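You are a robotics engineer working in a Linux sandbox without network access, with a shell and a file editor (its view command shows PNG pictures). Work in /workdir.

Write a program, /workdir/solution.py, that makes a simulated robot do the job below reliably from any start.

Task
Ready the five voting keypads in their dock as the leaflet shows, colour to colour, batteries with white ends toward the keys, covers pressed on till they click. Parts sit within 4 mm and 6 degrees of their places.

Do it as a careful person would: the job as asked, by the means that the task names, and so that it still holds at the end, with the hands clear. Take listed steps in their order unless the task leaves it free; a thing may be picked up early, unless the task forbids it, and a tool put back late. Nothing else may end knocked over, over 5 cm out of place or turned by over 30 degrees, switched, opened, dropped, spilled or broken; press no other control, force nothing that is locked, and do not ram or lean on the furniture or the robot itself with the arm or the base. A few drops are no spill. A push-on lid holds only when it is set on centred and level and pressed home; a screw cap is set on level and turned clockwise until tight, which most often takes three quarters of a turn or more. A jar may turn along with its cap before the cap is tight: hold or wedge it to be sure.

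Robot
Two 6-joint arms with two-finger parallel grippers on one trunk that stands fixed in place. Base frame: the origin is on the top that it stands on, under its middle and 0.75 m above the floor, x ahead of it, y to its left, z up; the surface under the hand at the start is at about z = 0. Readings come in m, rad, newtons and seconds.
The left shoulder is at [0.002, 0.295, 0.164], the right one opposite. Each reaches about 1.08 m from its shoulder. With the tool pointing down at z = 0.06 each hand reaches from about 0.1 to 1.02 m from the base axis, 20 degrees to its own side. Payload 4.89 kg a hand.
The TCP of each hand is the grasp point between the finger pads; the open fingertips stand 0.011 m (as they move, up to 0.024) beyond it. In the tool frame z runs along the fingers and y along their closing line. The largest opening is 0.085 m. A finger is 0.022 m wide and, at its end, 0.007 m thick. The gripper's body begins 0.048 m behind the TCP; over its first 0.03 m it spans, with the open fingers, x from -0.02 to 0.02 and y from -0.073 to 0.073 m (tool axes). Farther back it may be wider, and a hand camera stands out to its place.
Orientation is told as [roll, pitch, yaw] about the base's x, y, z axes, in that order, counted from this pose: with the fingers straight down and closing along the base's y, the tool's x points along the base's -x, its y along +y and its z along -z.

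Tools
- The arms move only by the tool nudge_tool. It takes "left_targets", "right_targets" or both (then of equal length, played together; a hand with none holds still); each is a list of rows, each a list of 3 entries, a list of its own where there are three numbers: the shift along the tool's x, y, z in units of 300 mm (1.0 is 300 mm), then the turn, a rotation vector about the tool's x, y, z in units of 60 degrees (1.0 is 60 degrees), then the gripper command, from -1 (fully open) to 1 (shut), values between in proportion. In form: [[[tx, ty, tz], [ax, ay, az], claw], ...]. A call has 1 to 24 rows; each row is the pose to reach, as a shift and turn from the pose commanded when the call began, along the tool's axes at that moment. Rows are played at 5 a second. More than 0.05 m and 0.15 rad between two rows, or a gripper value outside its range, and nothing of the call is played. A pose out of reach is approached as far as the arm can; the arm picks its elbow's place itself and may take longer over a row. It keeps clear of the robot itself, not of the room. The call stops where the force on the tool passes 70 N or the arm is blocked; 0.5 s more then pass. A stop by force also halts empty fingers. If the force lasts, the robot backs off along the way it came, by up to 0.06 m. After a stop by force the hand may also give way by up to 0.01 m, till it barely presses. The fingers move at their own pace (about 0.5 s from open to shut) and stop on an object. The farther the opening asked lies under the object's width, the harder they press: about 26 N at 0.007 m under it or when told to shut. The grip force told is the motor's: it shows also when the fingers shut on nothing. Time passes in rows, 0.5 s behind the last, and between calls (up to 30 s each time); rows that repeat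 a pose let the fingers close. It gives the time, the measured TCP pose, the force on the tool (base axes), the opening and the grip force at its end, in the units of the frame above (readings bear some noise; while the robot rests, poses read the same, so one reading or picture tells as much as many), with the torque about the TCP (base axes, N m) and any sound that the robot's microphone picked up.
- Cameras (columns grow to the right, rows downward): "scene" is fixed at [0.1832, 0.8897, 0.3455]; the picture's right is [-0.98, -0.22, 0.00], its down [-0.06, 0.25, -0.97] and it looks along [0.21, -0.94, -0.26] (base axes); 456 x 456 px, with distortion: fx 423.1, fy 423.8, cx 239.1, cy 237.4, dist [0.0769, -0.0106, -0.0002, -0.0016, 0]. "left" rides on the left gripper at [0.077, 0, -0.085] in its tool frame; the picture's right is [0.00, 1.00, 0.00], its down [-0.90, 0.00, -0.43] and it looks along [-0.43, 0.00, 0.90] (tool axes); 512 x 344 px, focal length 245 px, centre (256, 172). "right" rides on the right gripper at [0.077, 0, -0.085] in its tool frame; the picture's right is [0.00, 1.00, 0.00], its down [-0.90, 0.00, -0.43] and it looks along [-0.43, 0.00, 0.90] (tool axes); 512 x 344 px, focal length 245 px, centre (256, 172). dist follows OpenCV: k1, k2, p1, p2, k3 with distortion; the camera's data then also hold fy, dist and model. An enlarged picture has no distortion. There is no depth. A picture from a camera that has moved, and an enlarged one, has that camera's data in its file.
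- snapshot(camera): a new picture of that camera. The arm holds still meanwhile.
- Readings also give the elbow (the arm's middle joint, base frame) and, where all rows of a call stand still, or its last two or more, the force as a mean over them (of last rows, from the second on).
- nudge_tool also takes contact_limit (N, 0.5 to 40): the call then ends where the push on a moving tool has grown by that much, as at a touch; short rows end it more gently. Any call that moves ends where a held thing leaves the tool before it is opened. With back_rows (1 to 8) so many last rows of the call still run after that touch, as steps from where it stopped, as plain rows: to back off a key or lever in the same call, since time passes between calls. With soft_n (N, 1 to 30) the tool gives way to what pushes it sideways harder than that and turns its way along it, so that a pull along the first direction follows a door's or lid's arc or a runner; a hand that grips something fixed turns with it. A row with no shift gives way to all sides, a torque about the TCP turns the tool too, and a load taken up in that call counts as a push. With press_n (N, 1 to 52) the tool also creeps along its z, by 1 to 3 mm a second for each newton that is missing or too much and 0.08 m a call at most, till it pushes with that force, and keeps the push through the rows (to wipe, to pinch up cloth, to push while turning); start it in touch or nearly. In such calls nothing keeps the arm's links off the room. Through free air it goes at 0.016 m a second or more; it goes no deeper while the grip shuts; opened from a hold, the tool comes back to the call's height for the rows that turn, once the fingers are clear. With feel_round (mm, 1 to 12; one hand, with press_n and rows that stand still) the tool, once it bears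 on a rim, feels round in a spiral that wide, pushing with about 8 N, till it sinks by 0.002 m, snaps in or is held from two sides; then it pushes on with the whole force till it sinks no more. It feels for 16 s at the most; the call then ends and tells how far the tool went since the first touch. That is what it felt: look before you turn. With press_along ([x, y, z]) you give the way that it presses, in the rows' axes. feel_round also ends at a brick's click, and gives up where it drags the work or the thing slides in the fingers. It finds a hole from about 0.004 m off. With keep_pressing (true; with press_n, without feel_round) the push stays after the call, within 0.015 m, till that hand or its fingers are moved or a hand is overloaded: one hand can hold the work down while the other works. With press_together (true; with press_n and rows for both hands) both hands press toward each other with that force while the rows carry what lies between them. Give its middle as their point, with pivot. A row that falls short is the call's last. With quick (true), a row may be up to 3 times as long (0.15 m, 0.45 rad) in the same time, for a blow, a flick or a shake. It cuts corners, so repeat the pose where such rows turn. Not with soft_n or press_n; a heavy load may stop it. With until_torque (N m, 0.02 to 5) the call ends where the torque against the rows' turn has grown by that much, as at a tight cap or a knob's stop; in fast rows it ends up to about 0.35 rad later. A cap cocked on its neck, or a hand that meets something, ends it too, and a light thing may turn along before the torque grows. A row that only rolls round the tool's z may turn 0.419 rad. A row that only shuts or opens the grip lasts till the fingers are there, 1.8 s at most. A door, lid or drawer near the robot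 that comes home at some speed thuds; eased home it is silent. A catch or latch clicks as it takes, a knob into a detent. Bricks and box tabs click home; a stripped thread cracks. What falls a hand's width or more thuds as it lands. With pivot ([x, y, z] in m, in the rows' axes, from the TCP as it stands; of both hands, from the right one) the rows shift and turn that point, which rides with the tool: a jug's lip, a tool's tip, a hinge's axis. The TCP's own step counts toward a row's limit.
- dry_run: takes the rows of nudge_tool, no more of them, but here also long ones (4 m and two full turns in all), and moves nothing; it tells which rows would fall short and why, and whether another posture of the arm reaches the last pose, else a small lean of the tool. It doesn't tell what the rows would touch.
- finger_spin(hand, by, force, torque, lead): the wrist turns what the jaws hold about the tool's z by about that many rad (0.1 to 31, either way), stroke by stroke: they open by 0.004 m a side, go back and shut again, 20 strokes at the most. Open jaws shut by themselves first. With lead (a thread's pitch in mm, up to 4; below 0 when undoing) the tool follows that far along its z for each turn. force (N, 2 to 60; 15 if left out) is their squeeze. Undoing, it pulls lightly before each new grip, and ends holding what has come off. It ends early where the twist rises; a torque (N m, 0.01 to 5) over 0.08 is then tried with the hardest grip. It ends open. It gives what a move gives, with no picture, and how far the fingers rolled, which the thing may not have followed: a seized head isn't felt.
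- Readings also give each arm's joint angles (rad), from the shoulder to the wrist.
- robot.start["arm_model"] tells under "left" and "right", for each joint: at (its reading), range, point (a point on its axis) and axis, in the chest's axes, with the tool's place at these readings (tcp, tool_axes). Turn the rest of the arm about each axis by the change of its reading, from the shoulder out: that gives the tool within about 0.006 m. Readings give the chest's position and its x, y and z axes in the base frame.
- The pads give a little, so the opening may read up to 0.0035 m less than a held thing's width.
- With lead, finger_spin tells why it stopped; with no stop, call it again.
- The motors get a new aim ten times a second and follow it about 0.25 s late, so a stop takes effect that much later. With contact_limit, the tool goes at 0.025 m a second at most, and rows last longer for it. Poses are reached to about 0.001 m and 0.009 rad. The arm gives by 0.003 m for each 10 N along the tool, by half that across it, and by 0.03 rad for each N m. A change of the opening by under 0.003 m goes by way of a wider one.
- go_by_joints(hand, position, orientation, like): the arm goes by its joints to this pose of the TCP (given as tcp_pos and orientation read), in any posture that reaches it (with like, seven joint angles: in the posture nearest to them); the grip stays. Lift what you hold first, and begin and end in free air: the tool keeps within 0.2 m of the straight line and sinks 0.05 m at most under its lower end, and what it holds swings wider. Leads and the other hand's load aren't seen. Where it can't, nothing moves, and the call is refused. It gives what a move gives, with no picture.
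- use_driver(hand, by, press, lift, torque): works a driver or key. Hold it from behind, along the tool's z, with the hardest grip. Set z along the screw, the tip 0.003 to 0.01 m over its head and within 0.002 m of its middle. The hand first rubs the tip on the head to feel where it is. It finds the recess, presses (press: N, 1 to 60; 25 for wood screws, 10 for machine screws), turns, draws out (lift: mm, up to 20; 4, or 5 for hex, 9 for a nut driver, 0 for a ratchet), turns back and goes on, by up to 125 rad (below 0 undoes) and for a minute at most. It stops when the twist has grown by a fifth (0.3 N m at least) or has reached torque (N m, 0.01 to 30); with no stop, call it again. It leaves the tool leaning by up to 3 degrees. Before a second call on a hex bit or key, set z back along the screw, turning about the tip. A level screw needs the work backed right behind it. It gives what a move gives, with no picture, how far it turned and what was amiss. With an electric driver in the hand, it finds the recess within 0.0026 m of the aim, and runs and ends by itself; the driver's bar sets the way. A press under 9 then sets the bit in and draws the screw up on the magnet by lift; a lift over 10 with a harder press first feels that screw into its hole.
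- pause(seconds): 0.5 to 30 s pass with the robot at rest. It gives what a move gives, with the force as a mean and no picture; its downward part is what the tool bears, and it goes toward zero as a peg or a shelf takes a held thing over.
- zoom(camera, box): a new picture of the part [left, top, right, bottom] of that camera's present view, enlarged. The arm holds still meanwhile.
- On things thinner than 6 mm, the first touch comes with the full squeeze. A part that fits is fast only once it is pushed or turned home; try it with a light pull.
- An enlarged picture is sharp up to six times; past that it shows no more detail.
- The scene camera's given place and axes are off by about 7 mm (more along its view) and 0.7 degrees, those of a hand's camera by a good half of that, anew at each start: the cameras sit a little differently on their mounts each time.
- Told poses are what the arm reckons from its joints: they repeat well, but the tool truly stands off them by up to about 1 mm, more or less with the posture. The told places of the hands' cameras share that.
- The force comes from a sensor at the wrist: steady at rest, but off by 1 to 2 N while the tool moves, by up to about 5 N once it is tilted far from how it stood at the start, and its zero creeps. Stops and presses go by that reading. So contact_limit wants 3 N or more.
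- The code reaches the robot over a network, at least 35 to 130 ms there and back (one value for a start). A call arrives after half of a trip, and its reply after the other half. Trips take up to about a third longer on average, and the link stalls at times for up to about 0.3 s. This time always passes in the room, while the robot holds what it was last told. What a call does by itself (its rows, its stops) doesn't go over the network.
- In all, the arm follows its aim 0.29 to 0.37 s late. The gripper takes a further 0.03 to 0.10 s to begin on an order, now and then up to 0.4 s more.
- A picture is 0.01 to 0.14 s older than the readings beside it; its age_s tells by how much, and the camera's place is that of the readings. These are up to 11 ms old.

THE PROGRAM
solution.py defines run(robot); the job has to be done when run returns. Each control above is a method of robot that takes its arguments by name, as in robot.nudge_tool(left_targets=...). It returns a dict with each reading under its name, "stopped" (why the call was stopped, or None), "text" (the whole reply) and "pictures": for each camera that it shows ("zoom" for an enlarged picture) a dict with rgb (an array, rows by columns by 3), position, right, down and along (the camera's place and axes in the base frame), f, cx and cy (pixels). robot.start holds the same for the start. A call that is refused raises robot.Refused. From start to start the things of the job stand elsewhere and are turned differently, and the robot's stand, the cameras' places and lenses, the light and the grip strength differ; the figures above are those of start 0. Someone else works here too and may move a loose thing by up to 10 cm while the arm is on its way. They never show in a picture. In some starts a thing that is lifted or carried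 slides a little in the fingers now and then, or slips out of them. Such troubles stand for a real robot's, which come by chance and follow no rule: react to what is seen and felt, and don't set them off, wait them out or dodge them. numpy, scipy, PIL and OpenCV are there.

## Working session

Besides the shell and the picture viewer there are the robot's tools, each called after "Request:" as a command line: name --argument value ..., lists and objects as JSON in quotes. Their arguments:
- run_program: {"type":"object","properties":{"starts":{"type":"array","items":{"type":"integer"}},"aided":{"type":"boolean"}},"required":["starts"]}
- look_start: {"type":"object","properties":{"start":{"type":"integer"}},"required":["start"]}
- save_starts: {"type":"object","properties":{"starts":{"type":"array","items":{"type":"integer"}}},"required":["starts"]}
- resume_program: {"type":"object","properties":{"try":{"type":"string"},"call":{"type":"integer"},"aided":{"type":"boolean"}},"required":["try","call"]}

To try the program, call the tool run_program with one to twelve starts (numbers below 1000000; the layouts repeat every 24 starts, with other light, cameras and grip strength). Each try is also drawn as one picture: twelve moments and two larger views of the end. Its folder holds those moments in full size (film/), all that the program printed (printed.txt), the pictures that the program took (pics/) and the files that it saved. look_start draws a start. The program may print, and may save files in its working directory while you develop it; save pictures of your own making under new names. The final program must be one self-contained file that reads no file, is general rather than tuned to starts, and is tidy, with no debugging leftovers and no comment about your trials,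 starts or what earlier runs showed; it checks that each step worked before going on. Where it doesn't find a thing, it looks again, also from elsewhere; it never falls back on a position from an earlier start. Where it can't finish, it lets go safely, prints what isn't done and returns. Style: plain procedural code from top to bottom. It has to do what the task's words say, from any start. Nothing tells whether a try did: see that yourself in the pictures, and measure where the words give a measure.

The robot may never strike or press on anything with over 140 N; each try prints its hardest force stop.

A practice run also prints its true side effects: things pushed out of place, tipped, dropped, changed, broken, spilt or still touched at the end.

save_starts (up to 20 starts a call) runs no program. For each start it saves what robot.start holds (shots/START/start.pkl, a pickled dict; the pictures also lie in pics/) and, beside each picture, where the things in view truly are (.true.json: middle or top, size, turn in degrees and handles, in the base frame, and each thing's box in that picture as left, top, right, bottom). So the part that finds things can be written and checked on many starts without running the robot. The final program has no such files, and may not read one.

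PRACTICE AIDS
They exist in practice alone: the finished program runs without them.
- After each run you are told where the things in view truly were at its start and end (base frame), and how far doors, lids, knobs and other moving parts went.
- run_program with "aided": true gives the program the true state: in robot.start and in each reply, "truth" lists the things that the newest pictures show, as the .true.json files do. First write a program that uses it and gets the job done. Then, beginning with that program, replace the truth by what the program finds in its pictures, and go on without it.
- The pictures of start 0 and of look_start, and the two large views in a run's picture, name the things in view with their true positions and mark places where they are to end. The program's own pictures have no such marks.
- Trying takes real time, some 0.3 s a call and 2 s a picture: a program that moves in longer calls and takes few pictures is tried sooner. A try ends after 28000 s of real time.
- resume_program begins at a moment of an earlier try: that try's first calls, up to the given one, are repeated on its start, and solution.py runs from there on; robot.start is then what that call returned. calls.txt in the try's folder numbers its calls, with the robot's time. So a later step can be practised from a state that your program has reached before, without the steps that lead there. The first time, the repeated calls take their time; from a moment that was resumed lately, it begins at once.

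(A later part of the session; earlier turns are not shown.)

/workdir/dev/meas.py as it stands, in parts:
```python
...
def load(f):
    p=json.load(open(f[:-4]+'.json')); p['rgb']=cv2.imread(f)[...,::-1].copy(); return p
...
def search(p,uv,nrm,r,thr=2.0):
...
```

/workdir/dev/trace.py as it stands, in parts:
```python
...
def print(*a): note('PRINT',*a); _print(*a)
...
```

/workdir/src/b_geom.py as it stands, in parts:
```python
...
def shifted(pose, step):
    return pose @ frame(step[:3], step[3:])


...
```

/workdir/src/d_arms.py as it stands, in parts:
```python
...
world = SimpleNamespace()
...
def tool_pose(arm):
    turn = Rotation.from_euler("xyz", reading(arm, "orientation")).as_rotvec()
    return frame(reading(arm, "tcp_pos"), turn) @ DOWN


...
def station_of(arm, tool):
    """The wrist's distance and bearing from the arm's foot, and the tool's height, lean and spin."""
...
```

View /workdir/tmp/a.png

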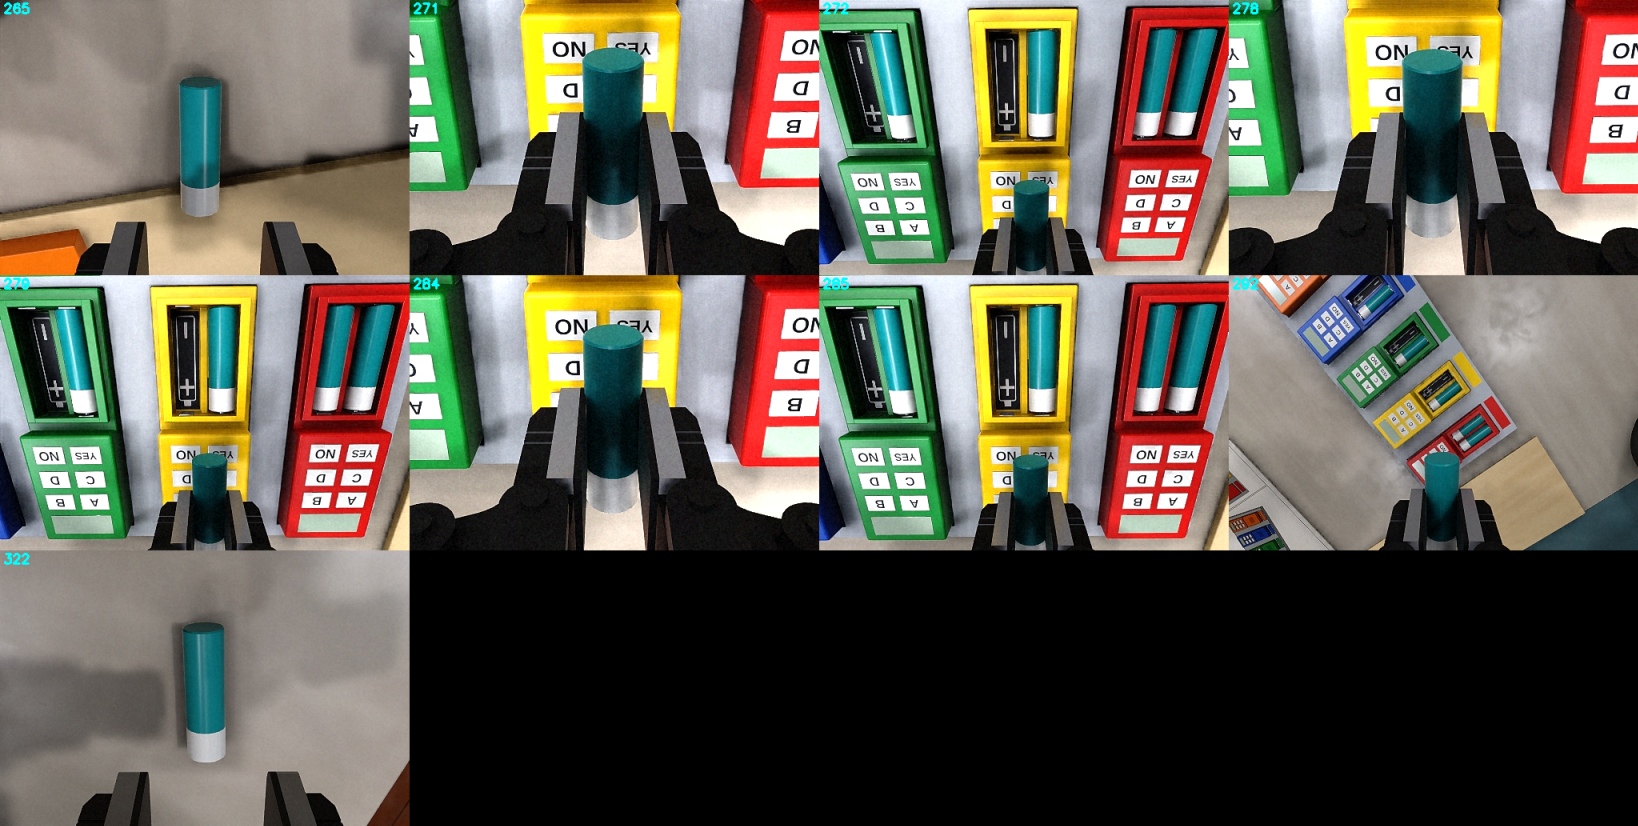

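```bash
cd /workdir; python3 - <<'E'
import re,glob,numpy as np
np.set_printoptions(precision=2,suppress=True,linewidth=200)
for d in sorted(glob.glob('runs/0[12][890]_start*/notes.txt')):
    z=[];xy=[]
    for l in open(d):
        m=re.search(r'felt \[([^\]]*)\]',l)
        if m and 'touch' not in l:
            v=[float(x) for x in m[1].split()]; z.append(v[2]); xy.append(np.hypot(*v[:2]))
    if z: print(d[5:18],len(z),np.percentile(z,[0,10,50,90,100]),np.percentile(xy,[50,90,100]))
E
cat > tmp/z1.py <<'E'
exec(open('/workdir/dev/off.py').read())
st,L=pickle.load(open('/workdir/runs/020_start136/log.pkl','rb'))
for i in list(range(273,278))+list(range(321,328)):
    n,k,r=L[i]
    if n=='nudge_tool':
        key=[x for x in k if 'targets' in x][0]; a=key.split('_')[0]
        print(i,a,len(k[key]),np.array(k[key][-1][0])*300,{x:y for x,y in k.items() if x!=key},np.array(r[a+'_tcp_pos'])*1000,r[a+'_orientation'],r['clock'],r['stopped'],np.array(r[a+'_joint angles']))
E
python3 tmp/z1.py
```

```text
018_start100/ 30 [-1.54 -1.28 -0.3   0.69  1.92] [0.55 0.86 1.41]
018_start102/ 31 [-1.72 -0.68 -0.03  0.41  1.53] [0.48 0.77 1.23]
018_start103/ 31 [-1.53 -0.6   0.02  0.93  1.59] [0.49 1.03 1.5 ]
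018_start104/ 35 [-2.08 -1.5  -0.2   0.28  0.98] [0.5  0.97 1.34]
018_start107/ 30 [-1.53 -0.64 -0.03  1.14  1.41] [0.58 0.81 1.06]
018_start109/ 24 [-1.75 -1.02 -0.14  0.67  1.4 ] [0.41 0.88 1.03]
018_start113/ 32 [-2.03 -0.93 -0.26  0.69  1.49] [0.53 0.97 1.42]
018_start116/ 33 [-1.87 -0.75 -0.2   0.44  1.64] [0.51 0.85 2.38]
018_start117/ 35 [-3.63 -0.95 -0.26  0.93  1.49] [0.49 0.74 2.53]
018_start96/n 33 [-1.63 -1.3  -0.01  0.56  1.47] [0.48 0.86 1.34]
018_start99/n 34 [-0.69 -0.48 -0.15  0.74  1.36] [0.47 1.11 1.27]
019_start125/ 31 [-1.02 -0.87 -0.33  0.71  1.74] [0.52 0.89 1.21]
019_start133/ 34 [-1.99 -1.2  -0.23  0.2   0.96] [0.43 0.81 0.98]
019_start141/ 31 [-1.63 -1.02 -0.03  0.68  1.51] [0.48 0.65 1.14]
020_start122/ 32 [-1.55 -1.18 -0.07  0.91  1.07] [0.48 0.81 1.14]
020_start123/ 33 [-1.94 -0.6   0.06  1.05  1.54] [0.38 0.74 0.92]
020_start127/ 32 [-1.45 -0.62  0.02  0.67  1.35] [0.55 0.92 1.37]
020_start128/ 32 [-1.19 -0.99 -0.21  0.6   0.97] [0.47 0.86 2.49]
020_start130/ 30 [-1.05 -0.76  0.11  0.54  1.91] [0.39 0.97 2.01]
020_start132/ 31 [-1.98 -0.85  0.    1.01  1.95] [0.45 0.91 1.07]
020_start134/ 30 [-2.03 -0.98 -0.12  0.82  1.38] [0.52 1.05 1.65]
020_start135/ 31 [-1.52 -0.89 -0.14  0.63  1.33] [0.49 0.84 1.02]
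020_start136/ 37 [-2.51 -1.69  0.06  1.    1.66] [0.45 0.85 1.92]
020_start138/ 33 [-1.58 -0.72 -0.12  0.49  1.58] [0.49 1.03 1.89]
020_start139/ 30 [-1.4  -0.87 -0.23  0.32  1.17] [0.38 0.78 0.99]
020_start142/ 32 [-1.69 -1.02 -0.32  0.32  2.46] [0.49 0.97 1.16]
273 right 5 [ 55.115 -11.5    30.059] {} [315.4 135.4  61.9] [0.002, 0.04, -0.005] 464.7 None [0.906 0.461 0.    1.763 2.201 1.538 0.911]
274 right 2 [ 0.395 -0.521  0.016] {} [315.4 135.4  62. ] [0.002, 0.04, -0.005] 465.9 None [0.906 0.461 0.    1.763 2.201 1.538 0.909]
275 right 4 [-0.273 -0.006  6.494] {'contact_limit': 5} [315.3 135.4  55.9] [0.002, 0.04, -0.005] 467.4 None [0.906 0.469 0.    1.768 2.215 1.538 0.909]
276 right 1 [  0.999   0.023 -23.723] {} [315.  135.   79.1] [0.0, 0.04, -0.005] 468.5 None [0.906 0.436 0.    1.747 2.161 1.539 0.909]
277 right 5 [-57.008  11.472 -13.092] {} [373.  145.4  89.8] [0.002, 0.04, -0.005] 470.3 None [0.845 0.496 0.    1.621 2.091 1.539 0.85 ]
321 right 3 [ 0. -0.  0.] {} [ 458.  -461.2   99.1] [0.005, 0.0, -2.763] 533.5 None [-0.442 -0.065  0.     2.318  2.257  1.574  2.32 ]
323 right 4 [ 1.934 -0.225 52.606] {} [ 459.7 -460.6   46.3] [0.005, 0.0, -2.744] 535.1 None [-0.44   0.061  0.     2.382  2.447  1.574  2.304]
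324 right 7 [-0.   0.  17.4] {'contact_limit': 6} [ 460.1 -460.6   29.3] [0.005, 0.0, -2.744] 537.3 None [-0.44   0.108  0.     2.398  2.51   1.574  2.304]
325 right 2 [0. 0. 0.] {} [ 460.1 -460.6   29.3] [0.005, 0.0, -2.744] 538.5 None [-0.44   0.108  0.     2.398  2.51   1.574  2.304]
326 right 2 [  0.  -0. -70.] {} [ 459.1 -460.2   98.8] [0.005, 0.0, -2.744] 539.6 None [-0.438 -0.063  0.     2.318  2.26   1.574  2.306]
327 right 21 [  35.267   39.698 -231.589] {} [ 507.3 -482.8  330.5] [-0.002, 0.147, -0.447] 544.6 None [-0.44  -0.058  0.     1.637  1.435  1.573  0.007]
```

```bash
cd /workdir; cat > tmp/d1.py <<'E'
exec(open('/workdir/dev/off.py').read())
import re
D=[]
for d in sorted(glob.glob('/workdir/runs/0[12][6-90]_start*')):
    try: st,L=pickle.load(open(d+'/log.pkl','rb'))
    except Exception: continue
    last=st
    for i,(n,k,r) in enumerate(L):
        if n=='nudge_tool': last=r
        if n!='dry_run': continue
        key=list(k)[0]; a=key.split('_')[0]; arm=SimpleNamespace(name=a,side=1 if a=='left' else -1,foot=np.array(st['arm_model'][a]['point'][0][:2]))
        world.reply=last; T=tool_pose(arm); t=r['text']
        bad=[]
        if 'every row is in reach' not in t:
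            bad=[int(x) for x in re.findall(r'\d+',re.search(r'short: row ([\d, ]+)',t)[1])]
        why=re.search(r'\(row \d+: ([^;]*)',t); sh=re.search(r'short by ([\d.]+) m',t)
        for j,row in enumerate(k[key],1):
            if bad and j>bad[0]: break
            P=shifted(T,np.r_[np.array(row[0])*.3,np.array(row[1])*np.radians(60)])
            D.append(dict(run=d[-8:],i=i,arm=arm,pose=P,bad=j in bad,why=why and why[1],short=sh and float(sh[1]),claw=row[2],text=t if j in bad else ''))
pickle.dump(D,open('/workdir/tmp/dry.pkl','wb'))
print(len(D),sum(x['bad'] for x in D),Counter(x['why'] for x in D if x['bad']))
for x in D:
    if x['bad']:
        s=station_of(x['arm'],x['pose']); print(x['run'],x['i'],x['arm'].name,x['pose'][:3,3],'d %.3f b %.2f lean %.2f %.2f spin %.2f'%(s[0],s[1]*x['arm'].side,s[3]*x['arm'].side,s[4],s[5]*x['arm'].side),x['short'],x['why'][:28])
E
OMP_NUM_THREADS=1 timeout 500 python3 tmp/d1.py > tmp/o0.txt; head -1 tmp/o0.txt; awk 'NR>1' tmp/o0.txt | grep -v start109 | awk 'NR%2==0' | cut -c1-130 | head -60
```

```text
20675 482 Counter({"the arm would meet the robot's body": 445, 'joint 3 at its end (1 is at the shoulder)': 25, 'the arm would meet the other arm': 12})
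_start86 115 right [0.22  0.415 0.114] d 0.804 b -1.40 lean 0.04 -0.20 spin 0.22 0.008 the arm would meet the other
_start86 118 right [0.222 0.412 0.111] d 0.801 b -1.40 lean 0.04 -0.20 spin 0.17 0.006 the arm would meet the other
_start86 120 right [0.22  0.415 0.11 ] d 0.803 b -1.40 lean 0.04 -0.20 spin -2.93 0.007 the arm would meet the other
_start86 122 right [0.214 0.399 0.111] d 0.745 b -1.43 lean 0.08 -0.39 spin 0.19 0.011 the arm would meet the other
_start86 124 right [0.222 0.412 0.107] d 0.801 b -1.40 lean 0.04 -0.20 spin 0.17 0.006 the arm would meet the other
_start86 126 right [0.22  0.415 0.106] d 0.803 b -1.40 lean 0.04 -0.20 spin -2.93 0.007 the arm would meet the other
_start95 278 right [ 0.279 -0.342  0.036] d 0.230 b -0.34 lean -0.01 -0.01 spin -0.46 0.015 the arm would meet the robot
_start74 153 right [0.184 0.351 0.038] d 0.836 b -1.34 lean -0.20 0.28 spin -2.44 0.007 the arm would meet the robot
_start74 155 right [0.184 0.351 0.038] d 0.836 b -1.34 lean -0.20 0.28 spin -2.44 0.007 the arm would meet the robot
_start74 157 right [0.184 0.351 0.038] d 0.836 b -1.34 lean -0.20 0.28 spin -2.44 0.007 the arm would meet the robot
_start74 159 right [0.184 0.351 0.038] d 0.836 b -1.34 lean -0.20 0.28 spin -2.44 0.007 the arm would meet the robot
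_start74 163 right [0.184 0.351 0.04 ] d 0.835 b -1.34 lean -0.20 0.27 spin -2.44 0.007 the arm would meet the robot
_start74 165 right [0.184 0.351 0.04 ] d 0.835 b -1.34 lean -0.20 0.27 spin -2.44 0.007 the arm would meet the robot
_start74 167 right [0.184 0.351 0.04 ] d 0.835 b -1.34 lean -0.20 0.27 spin -2.44 0.007 the arm would meet the robot
_start74 169 right [0.184 0.351 0.04 ] d 0.835 b -1.34 lean -0.20 0.27 spin -2.44 0.007 the arm would meet the robot
_start74 171 right [0.184 0.351 0.04 ] d 0.835 b -1.34 lean -0.20 0.27 spin -2.44 0.007 the arm would meet the robot
_start74 175 right [0.182 0.348 0.038] d 0.834 b -1.34 lean -0.20 0.28 spin -2.44 0.007 the arm would meet the robot
_start74 177 right [0.182 0.348 0.038] d 0.834 b -1.34 lean -0.20 0.28 spin -2.44 0.007 the arm would meet the robot
_start74 179 right [0.182 0.348 0.038] d 0.834 b -1.34 lean -0.20 0.28 spin -2.44 0.007 the arm would meet the robot
_start74 181 right [0.202 0.287 0.406] d 0.777 b -1.29 lean -0.20 0.28 spin -2.45 0.023 joint 3 at its end (1 is at 
_start74 183 right [0.135 0.066 0.622] d 0.542 b -1.29 lean -0.20 0.28 spin -2.45 0.024 joint 3 at its end (1 is at 
_start74 187 right [0.184 0.351 0.039] d 0.835 b -1.34 lean -0.20 0.27 spin 0.70 0.007 the arm would meet the robot
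_start74 189 right [0.184 0.351 0.039] d 0.835 b -1.34 lean -0.20 0.27 spin 0.70 0.007 the arm would meet the robot
_start74 191 right [0.184 0.351 0.039] d 0.835 b -1.34 lean -0.20 0.27 spin 0.70 0.007 the arm would meet the robot
_start74 193 right [0.214 0.367 0.283] d 0.857 b -1.31 lean -0.20 0.28 spin -0.23 0.021 joint 3 at its end (1 is at 
_start74 197 right [0.183 0.348 0.038] d 0.834 b -1.34 lean -0.20 0.28 spin 0.70 0.007 the arm would meet the robot
_start74 199 right [0.183 0.348 0.038] d 0.834 b -1.34 lean -0.20 0.28 spin 0.70 0.007 the arm would meet the robot
_start74 201 right [0.183 0.348 0.038] d 0.834 b -1.34 lean -0.20 0.28 spin 0.70 0.007 the arm would meet the robot
_start74 203 right [0.183 0.348 0.038] d 0.834 b -1.34 lean -0.20 0.28 spin 0.70 0.007 the arm would meet the robot
_start74 205 right [0.183 0.348 0.038] d 0.834 b -1.34 lean -0.20 0.28 spin 0.70 0.007 the arm would meet the robot
_start74 209 right [0.175 0.346 0.038] d 0.829 b -1.35 lean -0.21 0.28 spin -2.44 0.012 the arm would meet the robot
_start74 211 right [0.175 0.346 0.038] d 0.829 b -1.35 lean -0.21 0.28 spin -2.44 0.012 the arm would meet the robot
_start74 213 right [0.175 0.346 0.038] d 0.829 b -1.35 lean -0.21 0.28 spin -2.44 0.012 the arm would meet the robot
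_start74 215 right [0.175 0.346 0.038] d 0.829 b -1.35 lean -0.21 0.28 spin -2.44 0.012 the arm would meet the robot
_start74 217 right [0.175 0.346 0.038] d 0.829 b -1.35 lean -0.21 0.28 spin -2.44 0.012 the arm would meet the robot
_start74 221 right [0.175 0.344 0.037] d 0.827 b -1.35 lean -0.20 0.28 spin -2.43 0.012 the arm would meet the robot
_start74 223 right [0.175 0.344 0.037] d 0.827 b -1.35 lean -0.20 0.28 spin -2.43 0.012 the arm would meet the robot
_start74 225 right [0.175 0.344 0.037] d 0.827 b -1.35 lean -0.20 0.28 spin -2.43 0.012 the arm would meet the robot
_start74 227 right [0.167 0.243 0.456] d 0.726 b -1.32 lean -0.20 0.28 spin -2.09 0.012 joint 3 at its end (1 is at 
_start74 229 right [0.121 0.077 0.625] d 0.550 b -1.32 lean -0.20 0.28 spin -2.11 0.044 joint 3 at its end (1 is at 
_start74 231 right [0.203 0.363 0.033] d 0.793 b -1.41 lean 0.06 -0.02 spin -2.38 0.011 the arm would meet the robot
_start74 233 right [0.203 0.363 0.033] d 0.793 b -1.41 lean 0.06 -0.02 spin -2.38 0.011 the arm would meet the robot
_start74 235 right [0.203 0.363 0.033] d 0.793 b -1.41 lean 0.06 -0.02 spin -2.38 0.011 the arm would meet the robot
_start74 237 right [0.181 0.281 0.44 ] d 0.750 b -1.35 lean -0.12 0.19 spin -2.12 0.034 joint 3 at its end (1 is at 
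_start74 239 right [0.129 0.074 0.625] d 0.537 b -1.34 lean -0.14 0.21 spin -2.09 0.029 joint 3 at its end (1 is at 
_start74 243 right [0.176 0.346 0.037] d 0.829 b -1.35 lean -0.20 0.27 spin 0.71 0.012 the arm would meet the robot
_start74 245 right [0.176 0.346 0.037] d 0.829 b -1.35 lean -0.20 0.27 spin 0.71 0.012 the arm would meet the robot
_start74 247 right [0.176 0.346 0.037] d 0.829 b -1.35 lean -0.20 0.27 spin 0.71 0.012 the arm would meet the robot
_start74 249 right [0.195 0.355 0.313] d 0.842 b -1.33 lean -0.20 0.28 spin -0.22 0.022 joint 3 at its end (1 is at 
_start74 253 right [0.175 0.345 0.038] d 0.828 b -1.35 lean -0.21 0.28 spin 0.71 0.012 the arm would meet the robot
_start74 255 right [0.175 0.345 0.038] d 0.828 b -1.35 lean -0.21 0.28 spin 0.71 0.012 the arm would meet the robot
_start74 257 right [0.175 0.345 0.038] d 0.828 b -1.35 lean -0.21 0.28 spin 0.71 0.012 the arm would meet the robot
_start74 259 right [0.175 0.345 0.038] d 0.828 b -1.35 lean -0.21 0.28 spin 0.71 0.012 the arm would meet the robot
_start74 261 right [0.175 0.345 0.038] d 0.828 b -1.35 lean -0.21 0.28 spin 0.71 0.012 the arm would meet the robot
_start74 263 right [0.203 0.365 0.033] d 0.794 b -1.41 lean 0.06 -0.02 spin 0.76 0.011 the arm would meet the robot
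_start74 265 right [0.203 0.365 0.033] d 0.794 b -1.41 lean 0.06 -0.02 spin 0.76 0.011 the arm would meet the robot
_start74 267 right [0.203 0.365 0.033] d 0.794 b -1.41 lean 0.06 -0.02 spin 0.76 0.011 the arm would meet the robot
_start74 269 right [0.203 0.365 0.033] d 0.794 b -1.41 lean 0.06 -0.02 spin 0.76 0.011 the arm would meet the robot
_start74 271 right [0.203 0.365 0.033] d 0.794 b -1.41 lean 0.06 -0.02 spin 0.76 0.011 the arm would meet the robot
_start74 275 right [0.185 0.35  0.03 ] d 0.836 b -1.34 lean -0.20 0.28 spin -2.44 0.015 the arm would meet the robot
```

```bash
cd /workdir; ls; wc -l src/*; cat src/a_head.py src/d_arms.py
```

```text
cache
dev
fits
mk.sh
mont.py
pics
runs
shots
show.py
solution.py
src
src_v1
src_v2
start0
tmp
tools_layout.py
tools_montage.py
   37 src/a_head.py
   52 src/b_geom.py
  450 src/c_vision.py
  429 src/d_arms.py
  358 src/e_survey.py
  167 src/f_pick.py
  188 src/g_place.py
  118 src/z_run.py
 1799 total
"""Ready five voting keypads in their dock: keypads, then batteries, then covers.

Lengths are in metres, angles in radians, poses are 4 x 4 matrices in the base frame.
A part's frame has its origin under its middle, x along its length and z up; x points
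to a keypad's display, to a battery's white end, and from the dock's tags to its far side.
"""
from collections import Counter
from contextlib import suppress
from itertools import product
from types import SimpleNamespace

import cv2
import numpy as np
from scipy.optimize import least_squares, linprog
from scipy.spatial.transform import Rotation

MM = 0.001

# ---------------------------------------------------------------- the things

COLOURS = ("red", "yellow", "green", "blue", "orange")
# Middle of the hue, its half range (degrees), and the saturations at which blobs are cut out.
HUES = {"red": (-2, 12, (0.6, 0.45, 0.3)), "orange": (22, 11, (0.65, 0.52, 0.4)),
        "yellow": (48, 11, (0.72, 0.58, 0.44)), "green": (136, 26, (0.5, 0.35, 0.22)),
        "blue": (223, 15, (0.6, 0.45, 0.33)), "teal": (182, 12, (0.58, 0.42, 0.3))}
SIZE = {"keypad": np.array([136, 50, 26]) * MM, "cover": np.array([64, 50, 10.3]) * MM,
        "battery": np.array([50, 14, 14]) * MM, "dock": np.array([170, 370, 18]) * MM}
BAY_Y = {colour: (2 - i) * 74 * MM for i, colour in enumerate(COLOURS)}
TAG_X, BAY_X, BAY_FLOOR = -73.9 * MM, 6.8 * MM, 8 * MM
WELL_X, WELL_FLOOR, SLOT_Y = -34 * MM, 4.5 * MM, 9.4 * MM
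SHOULDER_Z, NECK_Z = 15.5 * MM, 19.7 * MM
WHITE_FROM, BATTERY_R = 12.05 * MM, 7 * MM
DOCK_GREY = np.array([0.95, 1, 1.05])
BOARD_Z, BIN_HEIGHT = 8 * MM, 0.15
BOARDS = (((0.354, 0.23), 2.2 * MM), ((0.354, 0.162), 0))  # size, and the height of the pegs on it
PATCH = {"keypad": ((0.136, 0.05), 0), "cover": ((0.064, 0.05), 0),  # size and middle of the coloured part
         "battery": ((0.037, 0.014), -6.4 * MM)}


# ---------------------------------------------------------------- arms

DOWN = np.diag([-1.0, 1.0, -1.0, 1.0])
SHOULDER_HEIGHT, SIDE_STEP, WRIST, HAND = 0.164, 0.134, 0.1, 0.242
WIDEST, SHUT = 0.085, 0.0
PARKED = np.array([0.45, 2.58, 0.55, 0, 0, 0])

world = SimpleNamespace()


class Setback(Exception):
    """A step did not come off."""


def reading(arm, name):
    return np.array(world.reply[f"{arm.name}_{name}"])


def tool_pose(arm):
    turn = Rotation.from_euler("xyz", reading(arm, "orientation")).as_rotvec()
    return frame(reading(arm, "tcp_pos"), turn) @ DOWN


def camera_anchor(arm, picture):
    """The camera's told axes, set at the told TCP. The true camera is fixed to this frame."""
    axes = np.array([picture["right"], picture["down"], picture["along"]]).T
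    return frame(reading(arm, "tcp_pos"), Rotation.from_matrix(axes).as_rotvec())


def make_arm(name, side):
    picture = world.robot.start["pictures"][name]
    arm = SimpleNamespace(name=name, side=side, opening=WIDEST, load=None, snapped=False, gains=np.ones(3),
                          foot=np.array(world.robot.start["arm_model"][name]["point"][0][:2]))
    arm.aim, arm.lens = tool_pose(arm), {key: picture[key] for key in ("f", "cx", "cy")}
    anchor = camera_anchor(arm, picture)
    arm.eye = frame(carry(np.linalg.inv(anchor), picture["position"]))
    arm.mount = np.linalg.inv(arm.aim) @ anchor @ arm.eye
    arm.picture_size = np.array(picture["rgb"].shape[1::-1])
    return arm


def heading(arm, distance, bearing):
    return bearing + arm.side * np.arcsin(SIDE_STEP / max(distance, SIDE_STEP))


def station_of(arm, tool):
    """The wrist's distance and bearing from the arm's foot, and the tool's height, lean and spin."""
    x, y = (tool[:3, 3] - HAND * tool[:3, 2])[:2] - arm.foot
    distance, bearing = np.hypot(x, y), np.arctan2(y, x)
    local = level(0, 0, 0, -heading(arm, distance, bearing)) @ tool @ DOWN
    lean = np.cross((0, 0, 1), local[:3, 2]) / np.sinc(np.arccos(min(local[2, 2], 1)) / np.pi)
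    return np.array([distance, bearing, tool[2, 3], *lean[:2], yaw_of(frame(turn=-lean) @ local)])


def tool_at(arm, station):
    distance, bearing, z, lean_x, lean_y, spin = station
    tool = level(0, 0, z, heading(arm, distance, bearing)) @ frame(turn=(lean_x, lean_y, 0))
    tool = tool @ level(0, 0, 0, spin) @ DOWN
    tool[:2, 3] = arm.foot + distance * np.array([np.cos(bearing), np.sin(bearing)]) + HAND * tool[:2, 2]
    return tool


def within_reach(arm, tool):
    distance, _, z, _, pitch, spin = station_of(arm, tool)
    out = np.sqrt(max(distance ** 2 - SIDE_STEP ** 2, 0)) - WRIST * np.cos(pitch)
    up = z - HAND * tool[2, 2] + WRIST * np.sin(pitch) - SHOULDER_HEIGHT
    return out > 0.075 and 0.14 < np.hypot(out, up) < 0.785 and abs(spin) < 2.97


def tip_length(opening):
    """How far the fingertips stand beyond the TCP."""
    return np.interp(opening, np.array([17, 34, 51, 68, 85]) * MM, np.array([24.2, 23.1, 20.9, 16.9, 10.8]) * MM)


def hand_shape(opening):
    """Balls (x, y, z, radius) in the tool frame that outline fingers, gripper and camera."""
    fingers = [(x, side * (opening / 2 + out * MM), tip_length(opening) - up * MM, 0)
               for x in np.linspace(-11, 11, 5) * MM for side in (-1, 1)
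               for out, up in ((0, 0), (7, 0), (7.5, 14), (10, 26), (24, 42))]
    body = [(0, -0.05, -0.07, 0.027), (0, 0.05, -0.07, 0.027), (0.077, 0, -0.098, 0.028), (-0.05, 0, -0.13, 0.02)]
    return np.array(fingers + body + [(0, 0, z, 0.045) for z in (-0.095, -0.15, -0.2, -0.26)])


# ---------------------------------------------------------------- obstacles

def prism(pose, half_x, half_y, top, radius=0.0):
    return [pose[0, 3], pose[1, 3], yaw_of(pose), half_x, half_y, radius, top]


TABLE = prism(np.eye(4), 2, 2, 0)


def prisms_of(kind, pose):
    length, width, height = SIZE[kind]
    blocks = [(0, length, width, height)]
    if kind == "keypad":
        blocks = [(length / 4, length / 2, width, height), (-length / 4, length / 2, width, SHOULDER_Z),
                  (WELL_X, 58 * MM, 43.6 * MM, NECK_Z)]
    return [prism(pose @ frame((x, 0, top)), long / 2, wide / 2,
                  carry(pose, box_corners(x - long / 2, x + long / 2, wide / 2, 0, top))[:, 2].max())
            for x, long, wide, top in blocks]


def obstacles(*but):
    """All that stands on the table, as upright prisms."""
    things = [thing for thing in world.things if not any(thing is other for other in but)]
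    return np.array(world.fixtures + world.boards + ([] if world.dock is None else prisms_of("dock", world.dock))
                    + [block for thing in things for block in prisms_of(thing.kind, thing.pose)])


def on_dock(thing):
    """Whether a thing reaches over the dock."""
    return level_gaps(carry(thing.pose, corners(thing.kind)), np.array(prisms_of("dock", world.dock))).min() < -4 * MM


def shoulders(arm, tool):
    """Prisms round both upper arms, with this arm at tool and the other one parked and given a wide berth."""
    prisms = []
    for each in world.arms:
        distance, bearing = station_of(arm, tool)[:2] if each is arm else PARKED[:2] * (1, each.side)
        root, radius = level(*each.foot, 0, heading(each, distance, bearing)), 0.062 if each is arm else 0.08
        prisms.append(prism(root, 0, 0, 0.23, radius))
        prisms.append(prism(root @ frame((0, -each.side * SIDE_STEP, 0)), 0, 0, 0.6, radius))
    return np.array(prisms)


def level_gaps(points, prisms):
    """The level distance from each prism's wall to each point; below zero inside."""
    x, y, yaw, half_x, half_y, radius, _ = prisms.T[:, :, None]
    dx, dy = points[:, 0] - x, points[:, 1] - y
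    along = abs(dx * np.cos(yaw) + dy * np.sin(yaw)) - half_x
    across = abs(dy * np.cos(yaw) - dx * np.sin(yaw)) - half_y
    return np.hypot(np.maximum(along, 0), np.maximum(across, 0)) + np.minimum(np.maximum(along, across), 0) - radius


def clearance(pose, balls, prisms):
    """The least level gap between balls that ride with a pose and the prisms that reach up to them."""
    points, radii = carry(pose, balls[:, :3]), balls[:, 3]
    return np.where(points[:, 2] - radii < prisms[:, 6:] + MM, level_gaps(points, prisms) - radii, 1).min()


def fits(arm, tool):
    """Whether the arm can hold its tool there without meeting the robot or the leaflet."""
    if not within_reach(arm, tool):
        return False
    body = hand_shape(WIDEST)[-8:]
    return (clearance(tool, body, np.vstack([world.fixtures, shoulders(arm, tool)])) > 6 * MM
            and not any(arm is other and np.linalg.norm(offset(tool, pose) * (1, 1, 1, 0.05, 0.05, 0.05)) < 6 * MM
                        for other, pose in world.balked))


def moving_shape(arm):
    balls = hand_shape(arm.opening if arm.load is None else arm.load.width)
    if arm.load is None:
        return balls
    points = carry(arm.load.in_hand, corners(arm.load.thing.kind))
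    return np.vstack([balls, np.c_[points, np.full(len(points), 5 * MM)]])


# ---------------------------------------------------------------- moving

def rows_to(arm, poses):
    claw = float(np.clip(1 - 2 * arm.opening / WIDEST, -1, 1))
    steps = [offset(arm.aim, pose) for pose in poses]
    return {f"{arm.name}_targets": [[(step[:3] / 0.3).tolist(), (step[3:] / np.radians(60)).tolist(), claw]
                                    for step in steps]}


def play(arm, poses, **options):
    """Send the tool through these poses; returns why it was stopped, or None."""
    for first in range(0, len(poses), 22):
        part = poses[first:first + 22]
        try:
            world.reply = world.robot.nudge_tool(**rows_to(arm, part), **options)
        except world.robot.Refused as refusal:
            raise Setback(str(refusal)) from None
        arm.snapped |= any(sound in str(world.reply.get("heard")) for sound in ("snap", "click"))
        arm.aim = part[-1].copy()
        if world.reply["stopped"] or "press_n" in options:
            now = tool_pose(arm)
            arm.aim = now if np.linalg.norm(offset(arm.aim, now)[3:]) > 0.02 else frame(now[:3, 3], turn_of(arm.aim))
            return world.reply["stopped"]
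    return None


def line(start, goal, step=0.04):
    """Evenly spaced poses on the straight way to goal."""
    way = offset(start, goal)
    count = int(np.ceil(max(np.linalg.norm(way[:3]) / step, np.linalg.norm(way[3:]) / 0.12, 1e-6)))
    return [shifted(start, way * k / count) for k in range(1, count + 1)]


def arc(arm, start, goal, sag, hop):
    """Poses round the arm's foot from start to goal, drawn in by sag and lifted by hop halfway."""
    a, b = station_of(arm, start), station_of(arm, goal)
    poses, last, travelled = [], start, 0
    for share in np.linspace(0, 1, 161)[1:]:
        station = a + (b - a) * share
        station[0] = max(station[0] - sag * np.sin(np.pi * share), min(a[0], b[0], 0.32))
        station[2] += hop * np.sin(np.pi * share)
        pose = tool_at(arm, station)
        way = offset(last, pose)
        stride = max(np.linalg.norm(way[:3]) / 0.046, np.linalg.norm(way[3:]) / 0.138)
        if travelled + stride > 1:
            poses.append(last)
            travelled = 0
        last, travelled = pose, travelled + stride
    return poses + [goal]


def routes(arm, goal):
    """Ways through free air to goal that are clear of the room, the most direct first."""
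    balls, prisms = moving_shape(arm), obstacles()
    a, b = station_of(arm, arm.aim), station_of(arm, goal)
    chord = (a[0] + b[0]) / 2 * (1 - np.cos((a[1] - b[1]) / 2))
    needed = min(0.012, clearance(arm.aim, balls, prisms) - MM, clearance(goal, balls, prisms) - MM)
    for sag, hop in ((chord, 0), (chord + 0.08, 0), (chord + 0.2, 0), (0, 0), (-0.08, 0), (chord, 0.05),
                     (chord + 0.2, 0.05), (-0.08, 0.1), (chord + 0.1, 0.2), (chord + 0.2, 0.35)):
        poses = arc(arm, arm.aim, goal, sag, hop)
        if all(clearance(pose, balls, prisms) > needed and station_of(arm, pose)[0] < 0.93 for pose in poses):
            yield poses


def from_post(pose):
    """The level way to a pose from the nearest of the robot's posts: its mast and the arms' feet."""
    return min((pose[:2, 3] - post for post in [(0, 0)] + [arm.foot for arm in world.arms]), key=np.linalg.norm)


def outward(pose, distance):
    return frame((*from_post(pose) * distance / np.linalg.norm(from_post(pose)), 0)) @ pose


def near_robot(poses):
    return any(np.linalg.norm(from_post(pose)) < 0.3 for pose in poses)


def feasible(arm, poses):
    """Whether the robot can follow these poses without meeting itself."""
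    return not near_robot(poses) or "every row is in reach" in world.robot.dry_run(**rows_to(arm, poses))["text"]


def check_hold(arm):
    """Raise a setback if a thing has left the fingers."""
    if arm.load and abs(reading(arm, "grip_width") - arm.load.width) > 5 * MM:
        thing, arm.load, world.spot = arm.load.thing, None, tool_pose(arm)[:3, 3]
        raise Setback(f"the {name_of(thing)} slipped out")


def follow(arm, poses, rest=2):
    """Move through free air and come to rest at the last pose."""
    stopped = play(arm, poses + poses[-1:] * rest)
    miss = offset(poses[-1], tool_pose(arm))
    if np.linalg.norm(miss[:3]) > 2.5 * MM or np.linalg.norm(miss[3:]) > 0.016:
        arm.aim = tool_pose(arm)
    check_hold(arm)
    if stopped or np.linalg.norm(miss[:3]) > 0.012:
        raise Setback(f"the {arm.name} arm was held up")


def straight(arm, goal, rest=2):
    follow(arm, line(arm.aim, goal), rest)


def next_leg(arm, goal, checks):
    """The first stretch of a way to goal that the robot can follow, and whether it is the whole way."""
    for way in routes(arm, goal):
        whole = len(way) <= 16 or not near_robot(way + checks)
        leg = way if whole else way[:-10][:20]
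        if feasible(arm, leg + checks * whole):
            return leg, whole
        if whole and checks and feasible(arm, leg):
            break
    return None, False


def approach(arm, goal, *beyond):
    """Travel to goal, if the robot can get there and on through the poses beyond with room to spare."""
    checks = [*beyond, *(outward(pose, -6 * MM) for pose in beyond[::-1])]
    for _ in range(6):
        leg, whole = next_leg(arm, goal, checks)
        if leg is None:
            break
        follow(arm, leg, rest=3 * whole)
        if whole:
            return True
    world.balked += [(arm, pose) for pose in (goal, *beyond)]
    return False


def travel(arm, goal):
    if not approach(arm, goal):
        raise Setback(f"the {arm.name} arm has no free way")


def rise(arm, height):
    """Go up until the fingers and what they hold are at that height, aslant if the robot is in the way."""
    balls = moving_shape(arm)
    lack = height - (carry(arm.aim, balls[:, :3])[:, 2] - balls[:, 3]).min()
    for slant in (0, 0.3, 0.7, 1.5) if lack > 0 else ():
        goal = outward(raised(arm.aim, lack), slant * lack)
        if feasible(arm, [goal]):
            return straight(arm, goal, rest=0)


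def correct(arm, goal, tolerance):
    """Take out what friction in the joints leaves of the level error at goal."""
    error = tool_pose(arm)[:2, 3] - goal[:2, 3]
    if np.linalg.norm(error) > tolerance:
        arm.aim = frame((*error * 0.8, 0)) @ arm.aim
        straight(arm, goal, rest=1)


def feel_way(arm, goal, limit):
    """Go slowly to goal, or until the hand touches something; returns how far it stayed short."""
    play(arm, line(arm.aim, goal, 3 * MM) + [goal], contact_limit=limit)
    return offset(tool_pose(arm), goal)[2]


def press(arm, force):
    play(arm, [arm.aim] * 8, press_n=force)


def wiggle(arm, radius):
    """Bear down lightly and circle outward, so that a part that sits on a rim finds its way in."""
    share = np.linspace(0, 1, 21)[1:]
    spiral = radius * np.minimum(1.6 * share, 1) * np.exp(5j * np.pi * share)
    play(arm, [frame((step.real, step.imag, 0)) @ arm.aim for step in spiral] + [arm.aim] * 2, press_n=4)


def set_fingers(arm, opening):
    arm.opening = opening
    play(arm, [arm.aim] * 2)
    return float(reading(arm, "grip_width"))


def park(arm):
    """Swing an arm round to the back, where it leaves the whole table to the other."""
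    goal = tool_at(arm, PARKED * (1, arm.side, 1, 1, 1, 1))
    if np.linalg.norm(goal[:3, 3] - arm.aim[:3, 3]) > 0.05:
        distance, bearing, _, _, _, spin = station_of(arm, arm.aim)
        travel(arm, tool_at(arm, (np.clip(distance, 0.33, 0.42), bearing, 0.4, 0, 0, 0.7 * spin)))
        follow(arm, arc(arm, arm.aim, goal, 0, 0), rest=0)


def take_turn(arm):
    """Only one arm works over the table at a time."""
    for other in world.arms:
        if other is not arm:
            park(other)
    world.busy = arm


# ---------------------------------------------------------------- looking

def hide_fingers(view, opening):
    for side in (-1, 1):
        finger = [(x * half * MM, side * (opening / 2 + out * MM), tip_length(opening) - up * MM) for x in (-1, 1)
                  for half, out, up in ((12, -0.3, -1), (12, 8.5, -1), (13, -0.3, 38), (15, 28, 42))]
        knuckle = [(x * 0.021, side * y, z) for x in (-1, 1) for y, z in
                   ((0.3 * opening, -0.05), (opening / 2 + 0.02, -0.01), (0.075, -0.05), (opening / 2, -0.014))]
        hide(view, carry(view.tool, finger))
        hide(view, carry(view.tool, knuckle))


def look(arm, points=None, box=None, at_load=False):
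    """A view from the hand's camera, enlarged to the given points or box."""
    if points is not None:
        wide = SimpleNamespace(pose=tool_pose(arm) @ arm.mount, f=arm.lens["f"],
                               centre=np.array([arm.lens["cx"], arm.lens["cy"]]))
        pixels = np.clip(project(wide, points), 0, arm.picture_size)
        size = arm.picture_size * np.clip((np.ptp(pixels, axis=0) / arm.picture_size).max(), 0.2, 1)
        corner = np.clip((pixels.min(axis=0) + pixels.max(axis=0) - size) / 2, 0, arm.picture_size - size)
        box = np.r_[corner, corner + size].round().astype(int).tolist()
    if box is None or box[2] - box[0] > 0.95 * arm.picture_size[0]:
        picture = world.robot.snapshot(camera=arm.name)["pictures"][arm.name]
    else:
        picture = world.robot.zoom(camera=arm.name, box=box)["pictures"]["zoom"]
    anchor = camera_anchor(arm, picture)
    view = make_view(picture, anchor @ arm.eye, arm.gains)
    view.arm, view.anchor, view.tool = arm, anchor, tool_pose(arm)
    hide_fingers(view, float(reading(arm, "grip_width")))
    if arm.load and not at_load:
        hide(view, around(arm.load.thing.kind, view.tool @ arm.load.in_hand, 2.5 * MM))
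    return view


def around(kind, pose, margin):
    half_x, half_y, _ = SIZE[kind] / 2 + margin
    return carry(pose, box_corners(-half_x, half_x, half_y, 0, SIZE[kind][2]))


def overlook(arm, spot, distance, attitude):
    """The tool pose, turned like attitude, whose camera sees spot from distance, clear of the fingers."""
    tool = attitude.copy()
    tool[:3, 3] = spot - tool[:3, :3] @ (arm.mount[:3, 3] + distance * np.array([-0.16, 0, 0.987]))
    return tool


def pointing_down(yaw, pitch=0.0):
    return level(0, 0, 0, yaw) @ frame(turn=(0, pitch, 0)) @ DOWN


def roomy(arm, tool):
    return fits(arm, tool) and clearance(tool, moving_shape(arm), obstacles()) > 0.01


def free_arms():
    """The arms that may move next, the working one first. One that holds a thing keeps its turn."""
    return [world.busy] + [arm for arm in world.arms if arm is not world.busy and not world.busy.load]


def look_at(spot, distance, half, unlike=None):
    """A view of the square round a spot from wherever a hand can get to, or None.

    Given the view unlike, it is taken from another side than that one.
    """
    square = spot + box_corners(-half, half, half, 0, 0)
    for arm, pitch, yaw in product(free_arms(), (0.15, 0.55, -0.25, 0.85), (0, 0.8, -0.8, 1.6, -1.6, 2.6, -2.6)):
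        facing = heading(arm, *station_of(arm, frame(spot) @ DOWN)[:2])
        tool = overlook(arm, spot, distance, pointing_down(facing + yaw, pitch))
        apart = np.inf if unlike is None else np.linalg.norm((tool @ arm.mount - unlike.pose)[:3, 3])
        if apart > 0.35 * distance and roomy(arm, tool):
            take_turn(arm)
            arm.opening = arm.opening if arm.load else WIDEST
            if approach(arm, tool):
                return look(arm, square)
    return None
```

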